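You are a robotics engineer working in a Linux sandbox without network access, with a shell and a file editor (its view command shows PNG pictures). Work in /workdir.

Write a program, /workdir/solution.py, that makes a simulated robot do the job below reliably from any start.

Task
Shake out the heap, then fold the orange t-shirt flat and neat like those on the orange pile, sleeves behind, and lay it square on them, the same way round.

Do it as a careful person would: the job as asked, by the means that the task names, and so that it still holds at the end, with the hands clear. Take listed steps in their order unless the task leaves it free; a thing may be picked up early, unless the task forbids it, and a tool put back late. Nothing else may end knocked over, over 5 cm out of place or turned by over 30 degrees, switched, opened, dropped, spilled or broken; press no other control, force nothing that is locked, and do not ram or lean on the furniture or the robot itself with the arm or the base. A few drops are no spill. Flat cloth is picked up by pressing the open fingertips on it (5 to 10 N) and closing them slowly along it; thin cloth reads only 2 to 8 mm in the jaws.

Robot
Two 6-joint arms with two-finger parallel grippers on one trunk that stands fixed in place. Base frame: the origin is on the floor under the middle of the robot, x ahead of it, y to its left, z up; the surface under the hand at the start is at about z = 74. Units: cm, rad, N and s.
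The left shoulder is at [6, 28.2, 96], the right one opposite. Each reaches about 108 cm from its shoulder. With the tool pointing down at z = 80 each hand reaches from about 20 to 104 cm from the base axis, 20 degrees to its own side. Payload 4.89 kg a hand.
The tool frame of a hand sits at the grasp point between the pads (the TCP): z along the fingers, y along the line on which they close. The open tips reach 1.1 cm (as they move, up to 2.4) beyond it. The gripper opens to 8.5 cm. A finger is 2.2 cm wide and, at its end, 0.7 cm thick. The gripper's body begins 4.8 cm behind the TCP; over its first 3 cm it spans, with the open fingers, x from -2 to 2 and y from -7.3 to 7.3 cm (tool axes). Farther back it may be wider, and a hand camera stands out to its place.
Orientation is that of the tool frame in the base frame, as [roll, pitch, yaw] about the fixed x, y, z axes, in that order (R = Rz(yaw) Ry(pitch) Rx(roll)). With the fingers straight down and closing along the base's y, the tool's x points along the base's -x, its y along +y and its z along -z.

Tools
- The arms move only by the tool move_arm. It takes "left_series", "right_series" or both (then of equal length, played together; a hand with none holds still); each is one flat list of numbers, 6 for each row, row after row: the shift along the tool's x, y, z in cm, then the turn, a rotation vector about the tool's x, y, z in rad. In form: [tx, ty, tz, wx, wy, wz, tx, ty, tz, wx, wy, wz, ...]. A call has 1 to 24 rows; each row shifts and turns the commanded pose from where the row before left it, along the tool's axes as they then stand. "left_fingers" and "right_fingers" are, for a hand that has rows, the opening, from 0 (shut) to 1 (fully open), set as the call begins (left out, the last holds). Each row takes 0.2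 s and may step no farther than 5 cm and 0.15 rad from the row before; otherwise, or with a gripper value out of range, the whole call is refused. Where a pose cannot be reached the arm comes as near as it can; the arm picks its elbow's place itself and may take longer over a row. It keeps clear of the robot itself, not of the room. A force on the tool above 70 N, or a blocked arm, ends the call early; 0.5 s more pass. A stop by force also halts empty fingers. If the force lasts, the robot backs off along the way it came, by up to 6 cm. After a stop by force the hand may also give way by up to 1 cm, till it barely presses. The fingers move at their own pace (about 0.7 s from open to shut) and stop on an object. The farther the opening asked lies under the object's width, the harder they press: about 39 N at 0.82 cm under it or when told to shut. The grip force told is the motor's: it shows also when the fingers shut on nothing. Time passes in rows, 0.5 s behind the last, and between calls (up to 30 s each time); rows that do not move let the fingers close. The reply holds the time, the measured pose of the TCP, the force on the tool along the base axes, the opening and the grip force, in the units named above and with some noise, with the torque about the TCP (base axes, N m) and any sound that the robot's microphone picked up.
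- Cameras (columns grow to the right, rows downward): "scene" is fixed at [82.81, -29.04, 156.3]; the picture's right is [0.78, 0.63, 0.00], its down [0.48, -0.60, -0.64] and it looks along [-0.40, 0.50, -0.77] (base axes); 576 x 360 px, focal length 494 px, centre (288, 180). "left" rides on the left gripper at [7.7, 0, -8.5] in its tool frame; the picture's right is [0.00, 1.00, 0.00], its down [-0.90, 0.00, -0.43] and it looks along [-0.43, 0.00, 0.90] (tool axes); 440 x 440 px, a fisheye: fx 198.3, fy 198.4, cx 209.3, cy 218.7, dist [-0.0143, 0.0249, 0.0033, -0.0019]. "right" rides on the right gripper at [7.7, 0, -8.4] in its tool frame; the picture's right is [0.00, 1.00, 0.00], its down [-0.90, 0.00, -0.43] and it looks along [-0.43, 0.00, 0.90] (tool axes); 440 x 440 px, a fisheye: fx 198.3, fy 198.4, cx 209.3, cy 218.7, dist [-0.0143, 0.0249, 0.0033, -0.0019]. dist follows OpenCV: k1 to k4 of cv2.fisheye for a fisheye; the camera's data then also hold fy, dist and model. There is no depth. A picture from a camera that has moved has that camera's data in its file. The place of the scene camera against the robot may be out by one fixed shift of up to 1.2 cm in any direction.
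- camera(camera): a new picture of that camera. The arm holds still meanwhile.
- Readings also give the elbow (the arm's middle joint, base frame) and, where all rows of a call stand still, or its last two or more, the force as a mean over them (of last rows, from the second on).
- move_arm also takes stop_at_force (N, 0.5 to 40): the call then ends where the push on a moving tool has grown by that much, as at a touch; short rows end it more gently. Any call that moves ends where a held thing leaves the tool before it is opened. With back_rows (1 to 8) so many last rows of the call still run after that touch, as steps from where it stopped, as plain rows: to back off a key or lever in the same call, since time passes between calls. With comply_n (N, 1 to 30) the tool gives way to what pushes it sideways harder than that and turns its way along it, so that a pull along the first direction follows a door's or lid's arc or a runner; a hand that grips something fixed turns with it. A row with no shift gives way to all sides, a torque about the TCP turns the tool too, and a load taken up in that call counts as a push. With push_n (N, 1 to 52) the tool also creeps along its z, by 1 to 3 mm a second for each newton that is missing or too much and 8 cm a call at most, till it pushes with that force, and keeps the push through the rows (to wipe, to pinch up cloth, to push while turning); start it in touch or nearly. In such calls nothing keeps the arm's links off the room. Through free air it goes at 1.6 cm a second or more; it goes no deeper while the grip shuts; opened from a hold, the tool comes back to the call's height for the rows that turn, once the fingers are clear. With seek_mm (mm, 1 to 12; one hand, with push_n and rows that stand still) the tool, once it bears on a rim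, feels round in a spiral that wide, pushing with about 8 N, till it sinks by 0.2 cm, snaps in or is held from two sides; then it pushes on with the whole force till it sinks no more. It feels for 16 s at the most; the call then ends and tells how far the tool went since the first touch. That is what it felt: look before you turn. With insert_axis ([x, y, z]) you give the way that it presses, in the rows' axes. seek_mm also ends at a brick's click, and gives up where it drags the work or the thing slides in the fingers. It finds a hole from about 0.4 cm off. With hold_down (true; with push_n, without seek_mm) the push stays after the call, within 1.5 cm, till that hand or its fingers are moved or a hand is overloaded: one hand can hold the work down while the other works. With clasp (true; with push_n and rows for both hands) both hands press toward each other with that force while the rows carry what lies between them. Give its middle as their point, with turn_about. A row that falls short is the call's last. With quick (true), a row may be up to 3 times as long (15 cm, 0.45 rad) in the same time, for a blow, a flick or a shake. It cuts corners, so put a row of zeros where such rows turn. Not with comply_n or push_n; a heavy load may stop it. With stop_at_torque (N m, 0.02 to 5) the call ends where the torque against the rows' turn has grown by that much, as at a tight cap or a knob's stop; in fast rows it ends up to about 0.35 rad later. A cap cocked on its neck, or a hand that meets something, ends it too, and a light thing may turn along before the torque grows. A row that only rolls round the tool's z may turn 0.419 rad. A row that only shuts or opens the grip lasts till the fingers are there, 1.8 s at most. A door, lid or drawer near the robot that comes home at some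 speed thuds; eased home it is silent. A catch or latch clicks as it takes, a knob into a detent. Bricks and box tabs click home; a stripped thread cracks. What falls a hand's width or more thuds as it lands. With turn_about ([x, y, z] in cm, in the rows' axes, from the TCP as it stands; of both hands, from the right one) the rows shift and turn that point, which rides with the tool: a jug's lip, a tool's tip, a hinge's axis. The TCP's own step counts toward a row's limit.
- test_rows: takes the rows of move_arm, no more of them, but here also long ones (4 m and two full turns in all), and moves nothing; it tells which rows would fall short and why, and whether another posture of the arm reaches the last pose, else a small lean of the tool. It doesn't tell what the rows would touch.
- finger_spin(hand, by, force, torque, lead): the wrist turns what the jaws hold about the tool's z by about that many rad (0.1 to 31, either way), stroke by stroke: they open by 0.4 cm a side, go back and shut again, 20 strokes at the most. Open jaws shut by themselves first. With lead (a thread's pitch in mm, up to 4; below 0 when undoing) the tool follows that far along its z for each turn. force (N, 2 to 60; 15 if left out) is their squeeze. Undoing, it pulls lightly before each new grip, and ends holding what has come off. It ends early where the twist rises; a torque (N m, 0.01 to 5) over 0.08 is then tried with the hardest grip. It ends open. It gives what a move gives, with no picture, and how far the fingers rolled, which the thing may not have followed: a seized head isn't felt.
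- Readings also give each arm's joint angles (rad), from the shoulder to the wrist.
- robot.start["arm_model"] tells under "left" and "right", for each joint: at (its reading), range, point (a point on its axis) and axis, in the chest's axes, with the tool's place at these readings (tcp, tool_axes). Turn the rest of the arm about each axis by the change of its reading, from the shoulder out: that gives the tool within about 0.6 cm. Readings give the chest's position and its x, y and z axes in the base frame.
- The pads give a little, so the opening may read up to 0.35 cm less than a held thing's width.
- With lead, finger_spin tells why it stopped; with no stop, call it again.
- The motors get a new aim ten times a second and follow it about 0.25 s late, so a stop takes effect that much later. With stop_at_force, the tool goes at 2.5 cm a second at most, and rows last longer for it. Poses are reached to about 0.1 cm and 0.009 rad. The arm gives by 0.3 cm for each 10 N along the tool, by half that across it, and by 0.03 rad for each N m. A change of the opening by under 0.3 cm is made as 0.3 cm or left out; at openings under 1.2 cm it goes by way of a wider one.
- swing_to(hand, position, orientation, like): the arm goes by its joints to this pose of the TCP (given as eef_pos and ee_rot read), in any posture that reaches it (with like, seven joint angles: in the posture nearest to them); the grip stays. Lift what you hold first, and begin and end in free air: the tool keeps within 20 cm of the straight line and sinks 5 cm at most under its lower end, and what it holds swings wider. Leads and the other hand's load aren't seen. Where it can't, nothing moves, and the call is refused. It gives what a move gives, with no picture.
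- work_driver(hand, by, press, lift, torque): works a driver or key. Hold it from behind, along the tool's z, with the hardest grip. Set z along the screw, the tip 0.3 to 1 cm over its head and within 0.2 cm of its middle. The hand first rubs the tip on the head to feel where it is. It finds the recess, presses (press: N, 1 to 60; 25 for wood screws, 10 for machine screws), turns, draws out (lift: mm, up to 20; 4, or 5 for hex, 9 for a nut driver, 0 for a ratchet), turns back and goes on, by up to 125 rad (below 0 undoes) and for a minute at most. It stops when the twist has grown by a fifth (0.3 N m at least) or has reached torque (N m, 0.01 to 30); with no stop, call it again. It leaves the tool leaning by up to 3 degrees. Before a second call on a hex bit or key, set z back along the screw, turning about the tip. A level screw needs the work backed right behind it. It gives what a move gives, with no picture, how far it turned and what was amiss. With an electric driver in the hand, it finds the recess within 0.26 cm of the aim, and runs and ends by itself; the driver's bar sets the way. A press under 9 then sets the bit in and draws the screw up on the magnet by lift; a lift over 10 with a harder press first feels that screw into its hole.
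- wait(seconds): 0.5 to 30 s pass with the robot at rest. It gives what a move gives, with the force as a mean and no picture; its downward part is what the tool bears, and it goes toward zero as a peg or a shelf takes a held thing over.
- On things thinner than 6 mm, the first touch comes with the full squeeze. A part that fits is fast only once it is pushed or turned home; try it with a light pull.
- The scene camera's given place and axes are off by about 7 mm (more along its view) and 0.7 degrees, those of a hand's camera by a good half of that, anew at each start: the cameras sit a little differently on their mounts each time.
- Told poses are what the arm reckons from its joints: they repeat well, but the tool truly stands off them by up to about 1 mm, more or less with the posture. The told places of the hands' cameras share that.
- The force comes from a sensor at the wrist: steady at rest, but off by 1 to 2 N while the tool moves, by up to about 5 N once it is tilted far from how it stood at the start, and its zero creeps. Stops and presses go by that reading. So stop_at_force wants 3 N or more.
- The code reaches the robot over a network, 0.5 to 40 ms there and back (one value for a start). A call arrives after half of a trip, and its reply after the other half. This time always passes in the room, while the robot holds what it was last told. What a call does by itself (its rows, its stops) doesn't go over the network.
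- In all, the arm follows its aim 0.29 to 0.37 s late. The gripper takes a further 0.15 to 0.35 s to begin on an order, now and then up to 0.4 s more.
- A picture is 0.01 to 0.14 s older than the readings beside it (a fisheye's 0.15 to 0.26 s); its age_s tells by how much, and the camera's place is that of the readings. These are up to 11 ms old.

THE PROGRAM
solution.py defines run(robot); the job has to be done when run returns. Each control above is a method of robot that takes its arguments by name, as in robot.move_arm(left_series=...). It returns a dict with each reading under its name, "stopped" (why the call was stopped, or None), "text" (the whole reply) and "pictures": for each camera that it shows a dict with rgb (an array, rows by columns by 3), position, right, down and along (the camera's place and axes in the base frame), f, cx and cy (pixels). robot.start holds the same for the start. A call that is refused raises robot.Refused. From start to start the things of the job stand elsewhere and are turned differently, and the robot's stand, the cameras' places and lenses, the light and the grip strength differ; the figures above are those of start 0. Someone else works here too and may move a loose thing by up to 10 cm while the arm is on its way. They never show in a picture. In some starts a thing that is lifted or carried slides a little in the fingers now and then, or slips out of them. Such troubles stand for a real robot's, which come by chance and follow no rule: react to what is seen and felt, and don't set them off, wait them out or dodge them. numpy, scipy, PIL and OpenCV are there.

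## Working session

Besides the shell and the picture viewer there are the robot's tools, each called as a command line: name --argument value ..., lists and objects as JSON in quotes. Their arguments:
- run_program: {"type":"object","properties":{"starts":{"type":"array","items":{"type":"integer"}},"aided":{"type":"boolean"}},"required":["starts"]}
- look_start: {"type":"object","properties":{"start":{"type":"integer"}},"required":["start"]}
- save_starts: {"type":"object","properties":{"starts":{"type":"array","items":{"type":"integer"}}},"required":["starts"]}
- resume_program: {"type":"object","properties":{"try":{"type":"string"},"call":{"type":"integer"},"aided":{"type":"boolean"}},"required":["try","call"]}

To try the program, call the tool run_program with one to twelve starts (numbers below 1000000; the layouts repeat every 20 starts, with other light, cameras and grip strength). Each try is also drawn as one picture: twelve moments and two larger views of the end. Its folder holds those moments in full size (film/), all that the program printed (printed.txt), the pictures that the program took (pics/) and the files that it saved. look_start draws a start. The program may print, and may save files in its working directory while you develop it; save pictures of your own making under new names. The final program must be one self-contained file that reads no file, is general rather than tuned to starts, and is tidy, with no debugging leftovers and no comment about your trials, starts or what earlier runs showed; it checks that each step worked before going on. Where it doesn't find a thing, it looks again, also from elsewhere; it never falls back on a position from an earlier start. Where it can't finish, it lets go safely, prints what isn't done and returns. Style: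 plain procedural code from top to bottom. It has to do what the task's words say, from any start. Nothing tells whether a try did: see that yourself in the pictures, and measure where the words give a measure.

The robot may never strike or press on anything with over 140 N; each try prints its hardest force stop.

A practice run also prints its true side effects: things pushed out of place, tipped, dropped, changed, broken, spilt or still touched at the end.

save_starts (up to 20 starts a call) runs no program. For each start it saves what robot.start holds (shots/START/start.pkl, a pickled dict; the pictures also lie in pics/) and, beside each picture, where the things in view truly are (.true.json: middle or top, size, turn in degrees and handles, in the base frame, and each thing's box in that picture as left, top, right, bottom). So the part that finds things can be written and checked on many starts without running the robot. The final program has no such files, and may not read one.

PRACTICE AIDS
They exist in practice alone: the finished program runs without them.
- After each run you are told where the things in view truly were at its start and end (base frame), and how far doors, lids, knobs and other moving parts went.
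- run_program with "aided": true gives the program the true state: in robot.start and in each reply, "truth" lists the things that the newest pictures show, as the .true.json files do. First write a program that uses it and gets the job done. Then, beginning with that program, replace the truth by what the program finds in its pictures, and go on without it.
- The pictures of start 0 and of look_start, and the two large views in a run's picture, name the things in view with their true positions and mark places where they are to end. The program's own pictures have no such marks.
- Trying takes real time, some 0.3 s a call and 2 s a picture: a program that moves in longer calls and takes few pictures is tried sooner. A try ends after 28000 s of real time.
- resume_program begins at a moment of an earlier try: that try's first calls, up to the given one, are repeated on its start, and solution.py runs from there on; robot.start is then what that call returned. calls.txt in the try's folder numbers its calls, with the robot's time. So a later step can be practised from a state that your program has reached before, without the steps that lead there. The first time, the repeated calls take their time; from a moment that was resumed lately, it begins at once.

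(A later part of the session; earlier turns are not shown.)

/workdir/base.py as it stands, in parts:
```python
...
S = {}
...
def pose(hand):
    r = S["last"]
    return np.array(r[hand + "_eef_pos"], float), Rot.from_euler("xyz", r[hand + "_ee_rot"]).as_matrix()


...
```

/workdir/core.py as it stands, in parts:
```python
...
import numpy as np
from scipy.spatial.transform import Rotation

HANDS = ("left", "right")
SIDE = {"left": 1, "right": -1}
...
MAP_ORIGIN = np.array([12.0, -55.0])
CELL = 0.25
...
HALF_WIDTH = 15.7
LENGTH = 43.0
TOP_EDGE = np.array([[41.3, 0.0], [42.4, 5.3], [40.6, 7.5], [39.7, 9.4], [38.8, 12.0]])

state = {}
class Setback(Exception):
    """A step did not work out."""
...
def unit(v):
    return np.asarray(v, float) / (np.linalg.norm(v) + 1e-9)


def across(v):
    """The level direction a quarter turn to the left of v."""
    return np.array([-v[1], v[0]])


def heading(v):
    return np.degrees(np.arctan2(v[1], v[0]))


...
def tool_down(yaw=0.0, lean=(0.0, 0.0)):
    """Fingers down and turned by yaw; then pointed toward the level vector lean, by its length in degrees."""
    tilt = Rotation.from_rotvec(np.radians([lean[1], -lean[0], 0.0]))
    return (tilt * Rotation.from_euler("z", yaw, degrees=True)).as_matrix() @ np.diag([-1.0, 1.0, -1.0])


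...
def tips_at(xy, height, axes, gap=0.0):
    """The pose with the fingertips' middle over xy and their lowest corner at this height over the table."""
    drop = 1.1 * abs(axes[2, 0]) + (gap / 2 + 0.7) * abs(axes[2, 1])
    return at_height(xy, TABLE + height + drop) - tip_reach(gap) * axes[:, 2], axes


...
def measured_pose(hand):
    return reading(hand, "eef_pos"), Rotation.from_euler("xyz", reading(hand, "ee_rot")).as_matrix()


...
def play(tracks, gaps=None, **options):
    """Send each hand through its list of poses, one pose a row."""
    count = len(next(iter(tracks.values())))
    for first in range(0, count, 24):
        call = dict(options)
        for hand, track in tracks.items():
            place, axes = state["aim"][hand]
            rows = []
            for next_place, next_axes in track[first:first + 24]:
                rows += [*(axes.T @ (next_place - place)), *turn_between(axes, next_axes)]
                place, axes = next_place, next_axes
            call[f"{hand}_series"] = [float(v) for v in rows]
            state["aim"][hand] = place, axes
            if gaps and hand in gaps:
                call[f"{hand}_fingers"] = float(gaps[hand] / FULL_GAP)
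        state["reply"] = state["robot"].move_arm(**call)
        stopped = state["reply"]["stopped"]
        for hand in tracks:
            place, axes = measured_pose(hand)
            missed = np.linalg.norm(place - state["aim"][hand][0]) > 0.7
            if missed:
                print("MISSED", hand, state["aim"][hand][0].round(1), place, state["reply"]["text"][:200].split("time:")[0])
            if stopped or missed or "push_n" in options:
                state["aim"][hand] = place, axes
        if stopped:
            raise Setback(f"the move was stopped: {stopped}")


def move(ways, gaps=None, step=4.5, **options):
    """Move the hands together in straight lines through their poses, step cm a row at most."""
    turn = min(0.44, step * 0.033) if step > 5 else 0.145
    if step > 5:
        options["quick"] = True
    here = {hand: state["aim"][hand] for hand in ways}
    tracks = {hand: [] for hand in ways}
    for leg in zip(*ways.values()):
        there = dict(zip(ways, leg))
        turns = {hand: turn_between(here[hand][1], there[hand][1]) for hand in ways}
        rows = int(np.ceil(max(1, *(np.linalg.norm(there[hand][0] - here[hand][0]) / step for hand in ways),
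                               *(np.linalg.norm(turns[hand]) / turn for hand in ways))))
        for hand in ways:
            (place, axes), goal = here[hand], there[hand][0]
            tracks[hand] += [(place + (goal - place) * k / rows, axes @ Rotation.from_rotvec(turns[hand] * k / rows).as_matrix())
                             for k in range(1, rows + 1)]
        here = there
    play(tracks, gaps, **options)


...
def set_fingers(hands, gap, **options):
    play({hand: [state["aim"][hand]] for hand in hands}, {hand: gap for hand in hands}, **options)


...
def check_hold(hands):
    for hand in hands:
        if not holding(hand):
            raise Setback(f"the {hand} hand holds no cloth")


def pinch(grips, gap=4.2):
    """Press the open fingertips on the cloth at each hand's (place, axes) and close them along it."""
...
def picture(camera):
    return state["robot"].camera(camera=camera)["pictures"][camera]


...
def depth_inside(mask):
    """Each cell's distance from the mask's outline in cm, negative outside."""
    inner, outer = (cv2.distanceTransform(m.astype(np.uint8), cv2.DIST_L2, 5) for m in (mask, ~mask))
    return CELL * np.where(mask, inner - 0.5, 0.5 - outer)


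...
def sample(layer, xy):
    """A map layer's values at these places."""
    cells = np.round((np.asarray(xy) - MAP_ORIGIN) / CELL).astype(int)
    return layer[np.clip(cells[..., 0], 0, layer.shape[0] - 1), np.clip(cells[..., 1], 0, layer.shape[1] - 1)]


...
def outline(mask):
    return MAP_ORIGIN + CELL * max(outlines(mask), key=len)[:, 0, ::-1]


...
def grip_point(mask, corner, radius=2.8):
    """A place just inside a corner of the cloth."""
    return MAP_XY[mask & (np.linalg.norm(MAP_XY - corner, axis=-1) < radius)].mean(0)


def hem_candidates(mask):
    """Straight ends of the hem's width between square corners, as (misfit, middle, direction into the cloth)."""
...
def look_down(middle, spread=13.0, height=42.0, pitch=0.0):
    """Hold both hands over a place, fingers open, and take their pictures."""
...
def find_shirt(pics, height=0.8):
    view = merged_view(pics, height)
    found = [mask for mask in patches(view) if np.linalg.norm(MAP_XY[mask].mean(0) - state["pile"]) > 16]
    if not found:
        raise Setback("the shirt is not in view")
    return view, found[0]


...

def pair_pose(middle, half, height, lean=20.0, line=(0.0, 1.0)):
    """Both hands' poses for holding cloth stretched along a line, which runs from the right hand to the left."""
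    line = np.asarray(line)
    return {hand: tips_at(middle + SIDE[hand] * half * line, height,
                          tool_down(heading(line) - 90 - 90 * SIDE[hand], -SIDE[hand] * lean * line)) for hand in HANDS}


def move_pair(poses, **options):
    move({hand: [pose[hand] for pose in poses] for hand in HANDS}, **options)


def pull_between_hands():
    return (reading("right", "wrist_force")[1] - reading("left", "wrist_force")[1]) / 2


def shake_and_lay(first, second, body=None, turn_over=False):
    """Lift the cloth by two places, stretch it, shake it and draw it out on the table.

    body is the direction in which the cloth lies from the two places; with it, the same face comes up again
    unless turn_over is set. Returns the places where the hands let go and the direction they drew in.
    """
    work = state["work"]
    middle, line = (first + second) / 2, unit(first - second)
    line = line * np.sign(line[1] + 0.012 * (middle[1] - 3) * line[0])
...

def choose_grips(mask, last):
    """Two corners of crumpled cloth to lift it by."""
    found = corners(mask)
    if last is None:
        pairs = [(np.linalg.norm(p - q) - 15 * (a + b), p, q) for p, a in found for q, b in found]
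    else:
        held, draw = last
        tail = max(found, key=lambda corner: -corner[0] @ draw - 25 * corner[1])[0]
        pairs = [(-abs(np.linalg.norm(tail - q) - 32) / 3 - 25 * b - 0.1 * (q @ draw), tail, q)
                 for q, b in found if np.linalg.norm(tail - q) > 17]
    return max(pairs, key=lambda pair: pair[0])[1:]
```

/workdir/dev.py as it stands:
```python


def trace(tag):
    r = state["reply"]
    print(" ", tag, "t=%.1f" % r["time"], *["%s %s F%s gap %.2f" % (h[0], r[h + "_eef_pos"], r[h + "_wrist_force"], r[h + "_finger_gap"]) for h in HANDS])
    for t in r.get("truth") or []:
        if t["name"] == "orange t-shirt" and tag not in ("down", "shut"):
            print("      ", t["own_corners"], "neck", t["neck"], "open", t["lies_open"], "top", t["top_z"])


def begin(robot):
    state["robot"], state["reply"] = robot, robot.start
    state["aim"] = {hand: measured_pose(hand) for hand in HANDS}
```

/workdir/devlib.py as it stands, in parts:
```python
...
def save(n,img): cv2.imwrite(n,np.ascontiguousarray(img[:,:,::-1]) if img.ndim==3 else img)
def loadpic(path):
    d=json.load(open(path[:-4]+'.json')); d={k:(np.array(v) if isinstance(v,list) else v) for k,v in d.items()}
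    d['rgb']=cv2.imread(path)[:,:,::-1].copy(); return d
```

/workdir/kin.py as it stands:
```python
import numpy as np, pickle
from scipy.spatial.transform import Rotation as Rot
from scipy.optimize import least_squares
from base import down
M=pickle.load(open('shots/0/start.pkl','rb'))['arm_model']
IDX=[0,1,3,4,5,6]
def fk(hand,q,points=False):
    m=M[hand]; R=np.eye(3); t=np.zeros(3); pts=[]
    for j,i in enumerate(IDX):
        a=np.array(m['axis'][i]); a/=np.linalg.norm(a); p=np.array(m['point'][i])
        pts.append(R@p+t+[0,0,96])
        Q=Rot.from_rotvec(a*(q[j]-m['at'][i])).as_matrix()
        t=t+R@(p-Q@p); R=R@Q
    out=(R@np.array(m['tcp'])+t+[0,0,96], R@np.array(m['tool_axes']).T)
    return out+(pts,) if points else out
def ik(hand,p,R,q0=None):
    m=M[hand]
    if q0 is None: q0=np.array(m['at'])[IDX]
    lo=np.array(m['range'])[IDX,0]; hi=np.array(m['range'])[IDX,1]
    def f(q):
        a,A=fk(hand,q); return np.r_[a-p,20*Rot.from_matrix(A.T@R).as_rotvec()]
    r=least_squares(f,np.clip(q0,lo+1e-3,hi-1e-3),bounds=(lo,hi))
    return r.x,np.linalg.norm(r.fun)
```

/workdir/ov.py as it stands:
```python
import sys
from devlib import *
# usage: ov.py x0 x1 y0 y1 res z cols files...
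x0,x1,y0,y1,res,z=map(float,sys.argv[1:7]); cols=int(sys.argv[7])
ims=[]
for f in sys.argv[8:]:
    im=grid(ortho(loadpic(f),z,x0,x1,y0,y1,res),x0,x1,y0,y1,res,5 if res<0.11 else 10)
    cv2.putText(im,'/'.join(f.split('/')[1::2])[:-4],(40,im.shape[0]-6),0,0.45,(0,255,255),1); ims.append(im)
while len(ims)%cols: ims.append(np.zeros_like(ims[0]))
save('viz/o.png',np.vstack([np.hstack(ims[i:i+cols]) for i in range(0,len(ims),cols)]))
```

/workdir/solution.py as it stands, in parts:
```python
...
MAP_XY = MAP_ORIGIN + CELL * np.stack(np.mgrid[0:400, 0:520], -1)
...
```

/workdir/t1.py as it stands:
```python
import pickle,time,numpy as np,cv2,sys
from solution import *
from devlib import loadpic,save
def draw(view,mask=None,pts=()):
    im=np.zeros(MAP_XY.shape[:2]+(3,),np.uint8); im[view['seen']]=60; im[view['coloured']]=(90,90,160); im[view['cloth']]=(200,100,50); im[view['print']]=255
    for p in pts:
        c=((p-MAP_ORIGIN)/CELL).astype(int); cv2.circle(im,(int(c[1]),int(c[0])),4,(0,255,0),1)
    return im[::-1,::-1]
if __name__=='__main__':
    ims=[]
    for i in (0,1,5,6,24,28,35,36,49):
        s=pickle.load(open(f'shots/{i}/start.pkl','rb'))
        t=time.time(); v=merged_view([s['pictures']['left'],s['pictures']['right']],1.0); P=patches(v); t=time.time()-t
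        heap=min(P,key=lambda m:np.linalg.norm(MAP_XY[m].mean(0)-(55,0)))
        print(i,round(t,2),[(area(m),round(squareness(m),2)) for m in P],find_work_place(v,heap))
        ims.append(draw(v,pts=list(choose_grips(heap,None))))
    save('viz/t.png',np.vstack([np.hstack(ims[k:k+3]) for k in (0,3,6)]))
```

```bash
cd /workdir && python3 - <<'EOF'
s=open('core.py').read()
s=s.replace('''from scipy.spatial.transform import Rotation
''','''from scipy.ndimage import map_coordinates
from scipy.optimize import least_squares
from scipy.spatial.transform import Rotation
''')
a=s.index('        for hand in tracks:\n            place, axes = measured_pose(hand)')
b=s.index('def move(ways')
s=s[:a]+'''        short = False
        for hand in tracks:
            place, axes = measured_pose(hand)
            missed = np.linalg.norm(place - state["aim"][hand][0]) > 0.8 and "push_n" not in options
            if missed:
                print("MISSED", hand, state["aim"][hand][0].round(1), place, state["reply"]["text"][:300].split("time:")[0])
            if stopped or missed or "push_n" in options:
                state["aim"][hand] = place, axes
            short |= missed
        if stopped or short:
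            state["aim"].update({hand: measured_pose(hand) for hand in tracks})
            raise Setback(f"a move ended early ({stopped or 'out of reach'})")


'''+s[b:]
s=s.replace('''    cells = np.round((np.asarray(xy) - MAP_ORIGIN) / CELL).astype(int)
    return layer[np.clip(cells[..., 0], 0, layer.shape[0] - 1), np.clip(cells[..., 1], 0, layer.shape[1] - 1)]
''','''    cells = (np.asarray(xy) - MAP_ORIGIN) / CELL
    return map_coordinates(layer, cells.reshape(-1, 2).T, float, order=1, mode="nearest").reshape(cells.shape[:-1])
''')
a=s.index('def pair_pose')
b=s.index('def move_pair')
s=s[:a]+'''def pair_pose(middle, half, height, lean=20.0, line=(0.0, 1.0)):
    """Both hands' poses for holding cloth stretched along a line, which runs from the right hand to the left."""
    line = np.asarray(line)
    forward = np.array([np.clip(1.2 * (middle[0] - 80) + 0.55 * height, 0, 25), 0.0])
    return {hand: tips_at(middle + SIDE[hand] * half * line, height,
                          tool_down(heading(line) - 90 - 90 * SIDE[hand], forward - SIDE[hand] * lean * line)) for hand in HANDS}


'''+s[b:]
a=s.index('def shake_and_lay')
b=s.index('def choose_grips')
s=s[:a]+'''def pinch_pair(first, second):
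    """Take the cloth at two places. Returns their middle, half their distance, their line and the hands' lean."""
    middle, line = (first + second) / 2, unit(first - second)
    line = line * np.sign(line[1] + 0.012 * (middle[1] - 3) * line[0])
    half = np.linalg.norm(first - second) / 2
    lean = 20 if half < 13 else 8
    pinch({hand: (middle + SIDE[hand] * half * line, pose[1]) for hand, pose in pair_pose(middle, half, 0, lean, line).items()})
    return middle, half, line, lean


def stretch(pose_at, half, step, widest):
    """Move the hands apart until the cloth between them pulls. Returns half the distance at which it is just taut."""
    slack, pull = pull_between_hands(), 0.0
    while half < widest and pull < 1.8:
        half += step
        move_pair([pose_at(half)])
        pull = pull_between_hands() - slack
        print("  half %.1f pull %.1f" % (half, pull))
    check_hold(HANDS)
    return half - np.clip((pull - 1.0) / 2.5, 0.0, step)


def shake_and_lay(first, second, body=None, turn_over=False):
    """Lift the cloth by two places, stretch it, shake it and draw it out on the table.

    body is the direction in which the cloth lies from the two places; with it, the same face comes up again
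    unless turn_over is set. Returns the direction in which the hands drew.
    """
    work = state["work"]
    middle, half, line, lean = pinch_pair(first, second)
    draw = 1.0
    if body is not None:
        draw = np.sign(body @ across(line)) * (-1 if turn_over else 1)
    start, end = work - (21 * draw, 0), work + (21 * draw, 0)
    hang = work - (6 * draw, 0)
    rising = [pair_pose(middle, half, 4, lean, line)]
    half = max(half - 1.0, 7.0)
    for part in (0.33, 0.67, 1.0):
        angle = np.radians(90 + (1 - part) * ((heading(line) + 90) % 360 - 180))
        rising.append(pair_pose(middle + (hang - middle) * part, half, 8 + 42 * part, lean + (35 - lean) * part,
                                (np.cos(angle), np.sin(angle))))
    move_pair(rising)
    check_hold(HANDS)
    trace("lifted")
    half = stretch(lambda wide: pair_pose(hang, wide, 50, 35), half, 1.7, 27)

    flicks = [pair_pose(hang + (x * draw, 0), half - 0.4, z, 35) for x, z in ((4, 57), (4, 57), (-3, 46), (-3, 46))]
    move_pair(flicks * 2 + [pair_pose(hang, half, 50, 35)], step=14.5)
    check_hold(HANDS)
    trace("shaken")

    move_pair([pair_pose(start - (2 * draw, 0), half, 47, 30), pair_pose(start + (3 * draw, 0), half, 39, 28),
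               pair_pose(end - (4 * draw, 0), half, 5, 15), pair_pose(end, half, 1.2, 10)])
    check_hold(HANDS)
    set_fingers(HANDS, 3.5)
    move_pair([pair_pose(end + (1.5 * draw, 0), half + 1, 10, 10)], step=9)
    return np.array([draw, 0.0])


'''+s[b:]
s=s.replace('''        held, draw = last
        tail''','''        draw = last
        tail''')
s+='''

# ---------------------------------------------------------------- spreading the sleeves

def axes_of(along):
    return np.array([along, across(along)])


def fit_body(mask, middle, inward):
    """The middle of the hem and the direction from there to the middle of the neck."""
    depth = depth_inside(mask)

    def hem_misfit(p):
        shape = np.array([[0, v] for v in np.linspace(-13, 13, 11)] + [[u, s * p[3]] for u in range(2, 20, 3) for s in (-1, 1)])
        return sample(depth, p[:2] + shape @ axes_of((np.cos(p[2]), np.sin(p[2]))))

    hem = least_squares(hem_misfit, [*middle, np.arctan2(inward[1], inward[0]), HALF_WIDTH], loss="soft_l1", f_scale=0.3).x
    frame = axes_of((np.cos(hem[2]), np.sin(hem[2])))
    shape = np.vstack([NECK, NECK[1:] * (1, -1)])
    fits = [least_squares(lambda p: sample(depth, hem[:2] + (shape + p) @ frame), [0.1, v], loss="soft_l1", f_scale=0.3)
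            for v in (-2.5, 0.1, 2.5)]
    best = min(fits, key=lambda fit: fit.cost)
    neck = hem[:2] + (NECK[0] + best.x) @ frame
    print("  fit hem", hem.round(2), "neck shift", best.x.round(2), "misfit %.2f" % abs(best.fun).mean())
    return hem[:2], neck


def outermost(mask, hem, along, direction, zone):
    """The place of the outline that lies farthest in a direction, within a zone; both in the shirt's own axes."""
    local = (outline(mask) - hem) @ axes_of(along).T
    local = local[zone(local[:, 0], local[:, 1])]
    return local[np.argmax(local @ direction)]


def lift_shoulders(mask, hem, along):
    """Raise the shoulders so that the sleeves fall free, and lay them back."""
    tops = [outermost(mask, hem, along, (1, 0), lambda u, v: abs(v - side * 9.5) < 0.5) for side in (-1, 1)]
    middle, half, line, lean = pinch_pair(*(hem + (top - (1.7, 0)) @ axes_of(along) for top in tops))

    def raised(back, height):
        return pair_pose(middle - back * along, half, height, lean, line)

    move_pair([raised(1, 5), raised(8, 17), raised(17, 26)])
    check_hold(HANDS)
    move_pair([raised(14, 26), raised(14, 26), raised(21, 22), raised(21, 22)] * 2 + [raised(17, 26)], step=9)
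    trace("raised")
    move_pair([raised(8, 18), raised(1, 6), raised(-1, 1.2)])
    check_hold(HANDS)
    set_fingers(HANDS, 3.5)
    move_pair([raised(-2, 10)], step=9)


def pull_sleeves(mask, hem, along):
    """Take both sleeves by their outer ends and draw them apart."""
    tips = [outermost(mask, hem, along, (0.25, side), lambda u, v: u > 24) for side in (-1, 1)]
    middle, half, line, lean = pinch_pair(*(grip_point(mask, hem + tip @ axes_of(along)) for tip in tips))
    aim = hem + ((middle - hem) @ along) * along
    move_pair([pair_pose(middle, half, 3.5, lean, line)])
    half = stretch(lambda wide: pair_pose(aim, wide, 3.5, lean, line), half, 1.3, 25)
    move_pair([pair_pose(aim, half, 1.0, lean, line)])
    set_fingers(HANDS, 3.5)
    move_pair([pair_pose(aim, half + 1, 10, lean, line)], step=9)
'''
s=s.replace('''TOP_EDGE = ''','''NECK = np.array([[41.3, 0.0], [41.4, 2.0], [41.9, 3.7], [42.5, 5.0], [41.5, 6.3], [40.6, 7.5]])
TOP_EDGE = ''')
open('core.py','w').write(s)
d=open('dev.py').read()
d=d.replace('''    state["robot"], state["reply"] = robot, robot.start
''','''    state["robot"], state["reply"] = robot, robot.start
    if "left_eef_pos" not in robot.start:
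        state["reply"] = robot.wait(seconds=0.5)
''')
open('dev.py','w').write(d)
EOF
cat > m2.py <<'EOF'


def lying(pics):
    view, mask = find_shirt(pics)
    _, middle, inward, p, q = hem_candidates(mask)[0]
    hem, neck = fit_body(mask, middle, inward)
    trace("look")
    return mask, hem, unit(neck - hem)


def run(robot):
    begin(robot)
    state["pile"], state["work"] = np.array([86.0, 42.6]), np.array([55.0, 8.0])
    pics = [picture(h) for h in HANDS]
    lift_shoulders(*lying(pics))
    pull_sleeves(*lying(look_down(state["work"])))
    lying(look_down(state["work"]))
EOF
cat core.py dev.py m2.py > solution.py
cat > mock.py <<'EOF'
"""Dry run: integrates rows, checks reach, replays given pictures."""
import numpy as np, pickle, itertools
from scipy.spatial.transform import Rotation as Rot
import kin
from devlib import loadpic
class Mock:
    class Refused(Exception): pass
    def __init__(s, pics, taut=20, start=0, check=True):
        s.start=pickle.load(open(f'shots/{start}/start.pkl','rb')); s.t=0; s.taut=taut; s.check=check
        s.pose={h:(np.array(s.start[h+'_eef_pos'],float),Rot.from_euler('xyz',s.start[h+'_ee_rot']).as_matrix()) for h in ('left','right')}
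        s.q={h:None for h in s.pose}; s.gap={h:8.5 for h in s.pose}
        s.pics={h:[p for p in pics if h in p] for h in ('left','right','scene')}; s.n=0
    def reply(s):
        r={'time':s.t,'stopped':None,'text':''}
        d=np.linalg.norm(s.pose['left'][0]-s.pose['right'][0])/2
        for h,(p,R) in s.pose.items():
            r[h+'_eef_pos']=p.round(2).tolist(); r[h+'_ee_rot']=Rot.from_matrix(R).as_euler('xyz').tolist()
            r[h+'_wrist_force']=[0,(1 if h=='right' else -1)*max(0,d-s.taut)*2.5,0]; r[h+'_finger_gap']=max(s.gap[h],0.4)
        return r
    def wait(s,seconds): s.t+=seconds; return s.reply()
    def camera(s,camera):
        l=s.pics[camera]; f=l.pop(0) if len(l)>1 else l[0]
        return {'pictures':{camera:loadpic(f)}}
    def move_arm(s,quick=False,**k):
        s.n+=1; n=0; tr={}
        for h in s.pose:
            if h+'_series' not in k: continue
            rows=np.reshape(k[h+'_series'],(-1,6)); n=len(rows); assert n<=24
            p,R=s.pose[h]; bad=[]; tr[h]=[]
            for i,r in enumerate(rows):
                assert np.linalg.norm(r[:3])<=(15 if quick else 5) and np.linalg.norm(r[3:])<=(0.45 if quick else 0.15),(h,i,r)
                p=p+R@r[:3]; R=R@Rot.from_rotvec(r[3:]).as_matrix(); tr[h].append((p,R))
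                if s.check:
                    q,e=kin.ik(h,p,R,s.q[h]); s.q[h]=q
                    if e>0.05: bad.append((i,p.round(0).tolist(),round(e,1)))
            if bad: print('UNREACHABLE call',s.n,h,bad[:2],len(bad))
            s.pose[h]=(p,R)
            if h+'_fingers' in k: assert 0<=k[h+'_fingers']<=1; s.gap[h]=8.5*k[h+'_fingers']
        for i in range(n):
            c=[(tr[h][i] if h in tr else s.pose[h]) for h in s.pose]
            pts=[np.array([p+R@o for o in ((0,0,0),(0,5,-6),(0,-5,-6),(8,0,-9),(0,0,-12),(0,0,-20))]) for p,R in c]
            d=np.linalg.norm(pts[0][:,None]-pts[1][None],axis=-1).min()
            if d<9: print('CLOSE call',s.n,i,round(d,1)); break
        s.t+=0.2*n+0.5+(1 if 'push_n' in k else 0)
        return s.reply()
EOF
cat > t3.py <<'EOF'
import solution as S, numpy as np
from mock import Mock
S.run(Mock(['runs/012_start0/pics/049_left.png','runs/012_start0/pics/050_right.png']))
import io,contextlib
for work in ((55,8),(60,14),(57,-2)):
  for body in ((1,0),(-1,0)):
    r=Mock([],15); S.begin(r); S.state['work']=np.array(work,float); S.trace=lambda t:0
    print(work,body); S.look_down.__defaults__
    S.shake_and_lay(np.array(work)+(-20*body[0],14.5),np.array(work)+(-20*body[0],-14.5),np.array(body))
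EOF
python3 t3.py 2>&1 | grep -v half
```

```text
  fit hem [79.65  8.11  3.14 16.15] neck shift [1.18 1.43] misfit 0.30
  look t=0.0 l [63.66, 28.77, 111.63] F[0.0, 0.0, 0.0] gap 8.51 r [59.52, -22.62, 101.04] F[0.0, 0.0, 0.0] gap 8.51
  down t=3.0 l [40.7, 16.81, 76.85] F[0, 0.0, 0] gap 4.20 r [40.7, -2.96, 76.85] F[0, 0.0, 0] gap 4.20
  shut t=4.7 l [40.7, 16.81, 76.85] F[0, 0.0, 0] gap 0.40 r [40.7, -2.96, 76.85] F[0, 0.0, 0] gap 0.40
  raised t=9.3 l [57.69, 17.38, 102.63] F[0, 0.0, 0] gap 0.40 r [57.69, -2.5, 102.63] F[0, 0.0, 0] gap 0.40
  fit hem [79.65  8.11  3.14 16.15] neck shift [1.18 1.43] misfit 0.30
  look t=15.2 l [63.5, 21.0, 116.0] F[0, 0.0, 0] gap 8.50 r [63.5, -5.0, 116.0] F[0, 0.0, 0] gap 8.50
  down t=18.2 l [45.74, 25.37, 76.75] F[0, 0.0, 0] gap 4.20 r [45.25, -10.54, 76.75] F[0, 0.0, 0] gap 4.20
  shut t=19.9 l [45.74, 25.37, 76.75] F[0, 0.0, 0] gap 0.40 r [45.25, -10.54, 76.75] F[0, 0.0, 0] gap 0.40
  fit hem [79.65  8.11  3.14 16.15] neck shift [1.18 1.43] misfit 0.30
  look t=27.2 l [63.5, 21.0, 116.0] F[0, 0.0, 0] gap 8.50 r [63.5, -5.0, 116.0] F[0, 0.0, 0] gap 8.50
(55, 8) (1, 0)
(55, 8) (-1, 0)
(60, 14) (1, 0)
(60, 14) (-1, 0)
(57, -2) (1, 0)
(57, -2) (-1, 0)
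```

resume_program --try "012_start0" --call 38 --aided true

```text
start 0: the program ran to its end; ended at 103 s after 29 calls; force stops 0; side effects: none; picture: runs/013_start0/film.png
truly, at the start (base frame, cm): orange t-shirt middle [54.8, 1.5, 77.6], its own corners (two of the hem, then the upper outer ends) [[48.8, 1.3, 74.4], [54.5, 1.8, 74.3], [58.2, -7.8, 74.3], [50.5, 8.6, 74.3]], the middle of its top edge [63.2, 0.1, 74.4], 19% lying open; clamp board middle [58.5, -33.5, 76.9], turned -90.0 degrees; blue clamp bar middle [74.7, -33.5, 74.7], turned -90.0 degrees; black knob nut middle [63.0, -52.7, 74.8], turned 90.0 degrees; yellow napkin middle [57.4, 45.8, 76.1], its own corners [[53.3, 51.2, 74.0], [49.5, 39.9, 75.0], [55.0, 38.0, 74.1], [69.3, 56.1, 74.1]], 26% lying open; round blue block middle [55.0, -53.5, 74.8], turned 90.0 degrees; black knob nut middle [69.5, -52.7, 74.8], turned 90.0 degrees; shallow wooden tray middle [89.2, -34.4, 76.2], turned -94.0 degrees; folded orange t-shirt middle [85.9, 42.6, 77.1], turned -90.0 degrees
truly, at the end (base frame, cm): orange t-shirt middle [52.7, 7.1, 75.0], its own corners (two of the hem, then the upper outer ends) [[70.6, 22.9, 76.0], [72.1, -7.8, 76.1], [51.6, -7.7, 76.7], [44.3, 26.7, 74.6]], the middle of its top edge [38.7, 9.2, 74.5], 73% lying open
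  fit hem [79.66  8.11 -3.15 16.16] neck shift [1.26 0.71] misfit 0.32
  look t=61.1 l [63.74, 20.97, 115.65] F[0.1, -0.4, -0.1] gap 8.51 r [63.57, -5.01, 115.76] F[-0.2, 0.0, 0.8] gap 8.51
       [[78.5, 24.1, 76.2], [78.2, -6.7, 76.1], [44.7, -10.4, 74.1], [44.4, 25.5, 74.6]] neck [36.7, 8.3, 74.2] open 0.89 top 77.8
  down t=64.8 l [41.3, 17.48, 76.89] F[0.1, -0.3, 0.5] gap 4.22 r [40.11, -2.25, 76.79] F[-0.5, -0.6, 1.3] gap 4.25
  shut t=70.5 l [41.35, 17.36, 76.81] F[0.6, 0.5, 8.0] gap 0.41 r [40.2, -2.19, 76.81] F[-1.2, -0.8, 6.1] gap 0.30
  raised t=75.5 l [58.36, 17.86, 102.22] F[-0.5, -0.6, -0.5] gap 0.22 r [57.16, -1.97, 102.38] F[-0.8, 0.5, 0.5] gap 0.30
       [[76.0, 23.6, 76.0], [74.2, -7.0, 76.1], [63.4, -3.1, 89.7], [55.3, 23.5, 87.8]] neck [54.9, 8.6, 99.6] open 0.45 top 101.2
  fit hem [76.39  7.62  3.1  16.11] neck shift [-0.51  2.08] misfit 0.15
  look t=83.2 l [63.67, 21.03, 115.6] F[-0.4, -0.2, -0.2] gap 8.51 r [63.41, -4.87, 115.72] F[-0.7, 1.1, 0.8] gap 8.51
       [[75.7, 23.7, 76.0], [74.2, -7.0, 76.1], [50.1, -1.7, 76.3], [44.7, 23.8, 74.2]] neck [35.3, 8.3, 74.3] open 0.82 top 78.3
  down t=86.9 l [45.29, 23.32, 76.6] F[-0.8, -0.3, 5.3] gap 4.25 r [48.4, -8.48, 76.53] F[-0.7, -0.2, 2.5] gap 4.25
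  shut t=92.6 l [45.3, 23.3, 76.59] F[0.2, 1.2, 7.3] gap 0.59 r [48.33, -8.55, 76.74] F[-2.7, 1.0, 6.0] gap 0.52
  half 17.1 pull 0.2
  half 18.4 pull 0.5
  half 19.7 pull 0.7
  half 21.0 pull 2.8
  fit hem [72.71  6.9  -3.09 16.17] neck shift [-7.53 -2.25] misfit 0.43
  look t=103.4 l [63.72, 21.16, 115.6] F[-0.3, 0.0, -0.2] gap 8.47 r [63.53, -4.85, 115.79] F[-0.2, 0.3, 0.1] gap 8.51
       [[70.6, 22.9, 76.0], [72.1, -7.8, 76.1], [51.6, -7.7, 76.7], [44.3, 26.7, 74.6]] neck [38.7, 9.2, 74.5] open 0.73 top 78.7
```

```bash
cd /workdir; tail -5 runs/012_start0/calls.txt; ls runs | tail -2
```

```text
36 58.5 s move_arm
37 60.2 s move_arm
38 61.1 s move_arm
39 61.2 s camera
40 61.2 s camera
012_start3
013_start0
```

```bash
cd /workdir && ls runs/013_start0/pics/*.png runs/013_start0/film; cat runs/013_start0/calls.txt | tail -32 | tr '\n' ';'; python3 ov.py 25 85 -20 35 0.125 74.8 3 $(ls runs/013_start0/pics/*left.png | tail -3)  $(ls runs/013_start0/pics/*right.png | tail -3)
```

```text
runs/013_start0/pics/050_left.png
runs/013_start0/pics/051_right.png
runs/013_start0/pics/065_left.png
runs/013_start0/pics/066_right.png
runs/013_start0/pics/083_left.png
runs/013_start0/pics/084_right.png

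runs/013_start0/film:
00_0s.png
01_14s.png
02_19s.png
03_33s.png
04_38s.png
05_49s.png
06_56s.png
07_71s.png
08_78s.png
09_93s.png
10_98s.png
11_103s.png
36 58.5 s move_arm;37 60.2 s move_arm;38 61.1 s move_arm;39 61.2 s camera;40 61.2 s camera;41 63.3 s move_arm;42 64.8 s move_arm;43 70.5 s move_arm;44 73.0 s move_arm;45 75.5 s move_arm;46 78.0 s move_arm;47 79.5 s move_arm;48 80.4 s move_arm;49 82.3 s move_arm;50 83.2 s move_arm;51 83.3 s camera;52 83.3 s camera;53 85.4 s move_arm;54 86.9 s move_arm;55 92.6 s move_arm;56 93.5 s move_arm;57 94.4 s move_arm;58 95.3 s move_arm;59 96.2 s move_arm;60 97.1 s move_arm;61 98.0 s move_arm;62 99.5 s move_arm;63 100.6 s move_arm;64 102.5 s move_arm;65 103.4 s move_arm;66 103.4 s camera;67 103.4 s camera;
```

View /workdir/viz/o.png

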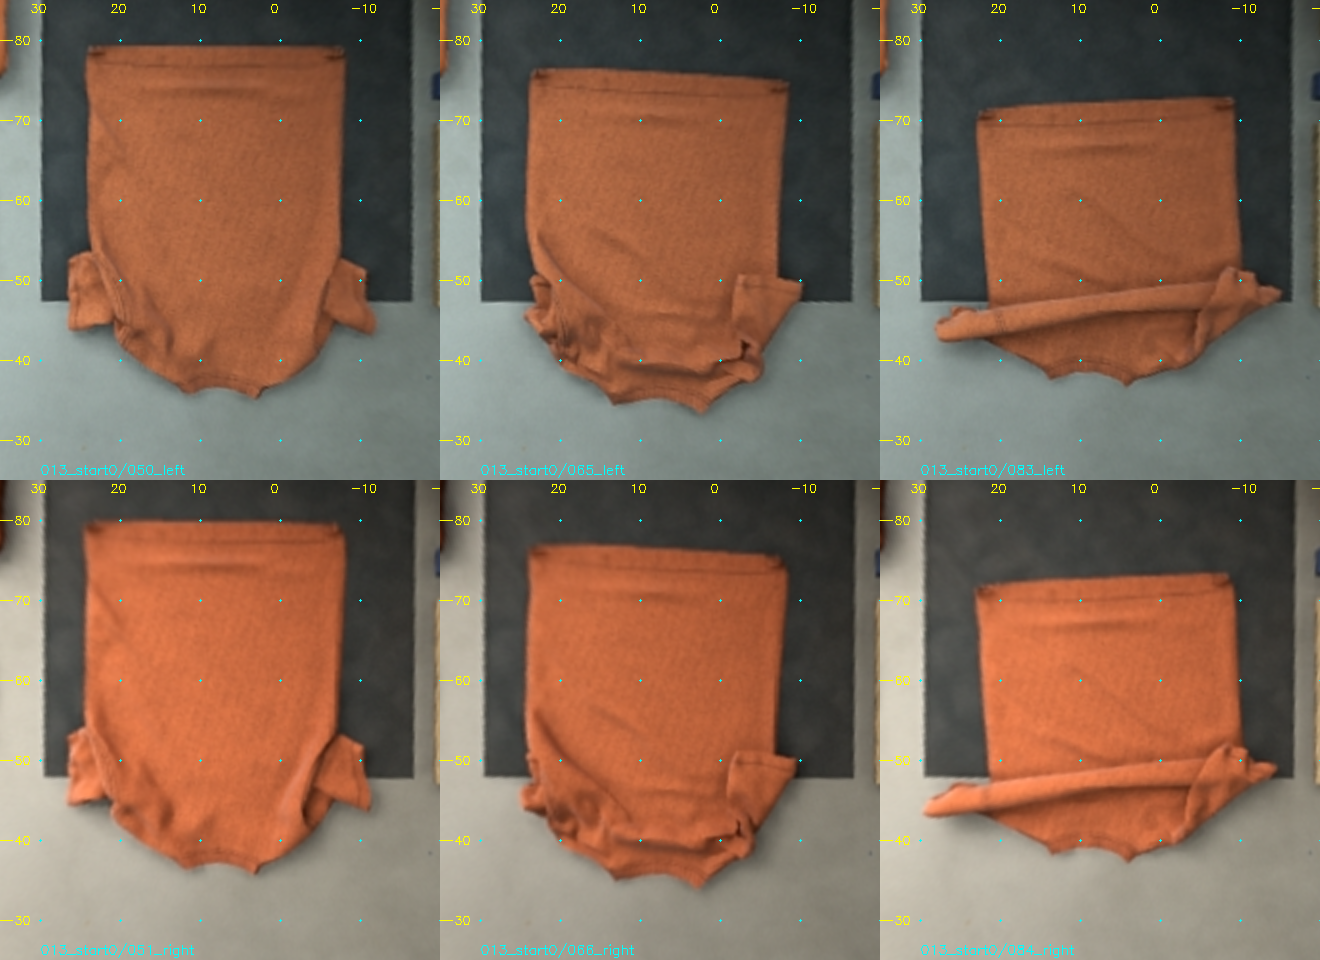

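View /workdir/runs/013_start0/film.png

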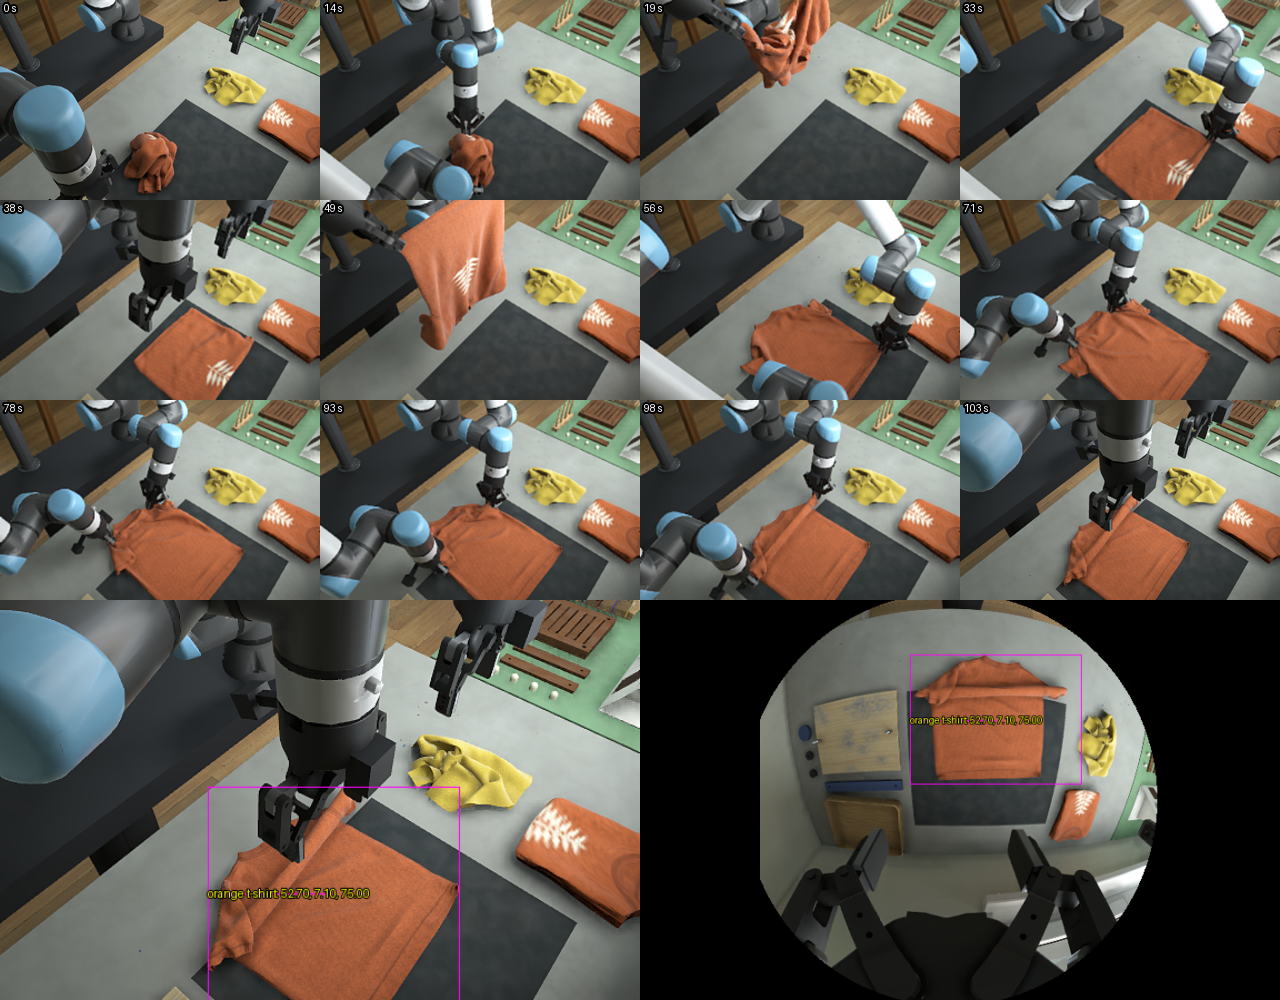

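```bash
cd /workdir
python3 - <<'EOF'
import pickle,numpy as np
for i in list(range(20))+[20,21,40,41]:
    p=pickle.load(open(f'shots/{i}/start.pkl','rb'))['pictures']['scene']
    print(i,np.round(p['position'],0),np.round(p['along'],2),round(p['f']))
EOF
```

```text
0 [ 83. -29. 156.] [-0.4   0.5  -0.77] 494
1 [ 90. -56. 136.] [-0.56  0.63 -0.54] 494
2 [ 89.  32. 139.] [-0.62 -0.45 -0.64] 494
3 [ 88.  51. 128.] [-0.57 -0.65 -0.49] 494
4 [ 87. -49. 142.] [-0.52  0.6  -0.61] 494
5 [ 85. -42. 150.] [-0.43  0.54 -0.72] 494
6 [ 22.  41. 156.] [ 0.47 -0.56 -0.68] 494
7 [ 99.  50. 132.] [-0.61 -0.63 -0.48] 494
8 [ 97.  15. 153.] [-0.66 -0.11 -0.74] 494
9 [ 92.  52. 144.] [-0.48 -0.6  -0.64] 452
10 [ 94.  19. 144.] [-0.68 -0.29 -0.67] 494
11 [ 99.  16. 151.] [-0.65 -0.27 -0.72] 494
12 [ 98.  16. 149.] [-0.67 -0.13 -0.73] 494
13 [ 22.  63. 133.] [ 0.39 -0.81 -0.44] 494
14 [  4. -61. 134.] [ 0.71  0.55 -0.44] 494
15 [ 83.  47. 144.] [-0.48 -0.56 -0.67] 494
16 [ 93. -12. 143.] [-0.61  0.33 -0.72] 494
17 [ 84. -23. 152.] [-0.46  0.44 -0.77] 494
18 [ 97.  39. 143.] [-0.65 -0.46 -0.61] 494
19 [ 99.  32. 131.] [-0.78 -0.37 -0.51] 494
20 [ 98.  27. 145.] [-0.64 -0.42 -0.65] 494
21 [ 96.  13. 142.] [-0.67 -0.29 -0.68] 494
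40 [ 94.  20. 136.] [-0.72 -0.32 -0.62] 494
41 [ 79.  28. 148.] [-0.44 -0.49 -0.75] 494
```

```bash
cd /workdir && cat > t4.py <<'EOF'
import sys,glob
from t1 import *
import solution as S
ims=[]
for fs in (['012_start0/pics/030_left','012_start0/pics/032_right'],['012_start3/pics/029_left','012_start3/pics/030_right'],['004_start0/pics/020_left','004_start0/pics/021_right'],['012_start3/pics/065_left','012_start3/pics/066_right']):
    S.state['pile']=np.array([88,45.])
    v,m=find_shirt([loadpic('runs/'+f+'.png') for f in fs])
    _,mid,inw,p,q=hem_candidates(m)[0]
    L=(MAP_XY[v['print']&m]-mid)@axes_of(inw).T
    print(fs[0],len(L)*CELL**2,np.histogram(L[:,0],np.arange(10,40,2))[0]*CELL**2)
    ims.append(draw(v)[80:340,140:400])
save('viz/t.png',np.hstack(ims))
EOF
python3 t4.py
```

```text
012_start0/pics/030_left 5.875 [0.     0.     0.     0.     0.4375 1.75   2.125  1.5625 0.     0.
 0.     0.     0.     0.    ]
012_start3/pics/029_left 3.375 [0.     0.     0.     0.     0.5625 1.875  0.875  0.0625 0.     0.
 0.     0.     0.     0.    ]
004_start0/pics/020_left 1.375 [0.     0.     0.     0.     0.     0.     0.     0.4375 0.9375 0.
 0.     0.     0.     0.    ]
012_start3/pics/065_left 65.875 [ 0.      0.      2.1875 15.125  17.125  14.5    10.9375  5.875   0.
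  0.      0.      0.0625  0.0625  0.    ]
```

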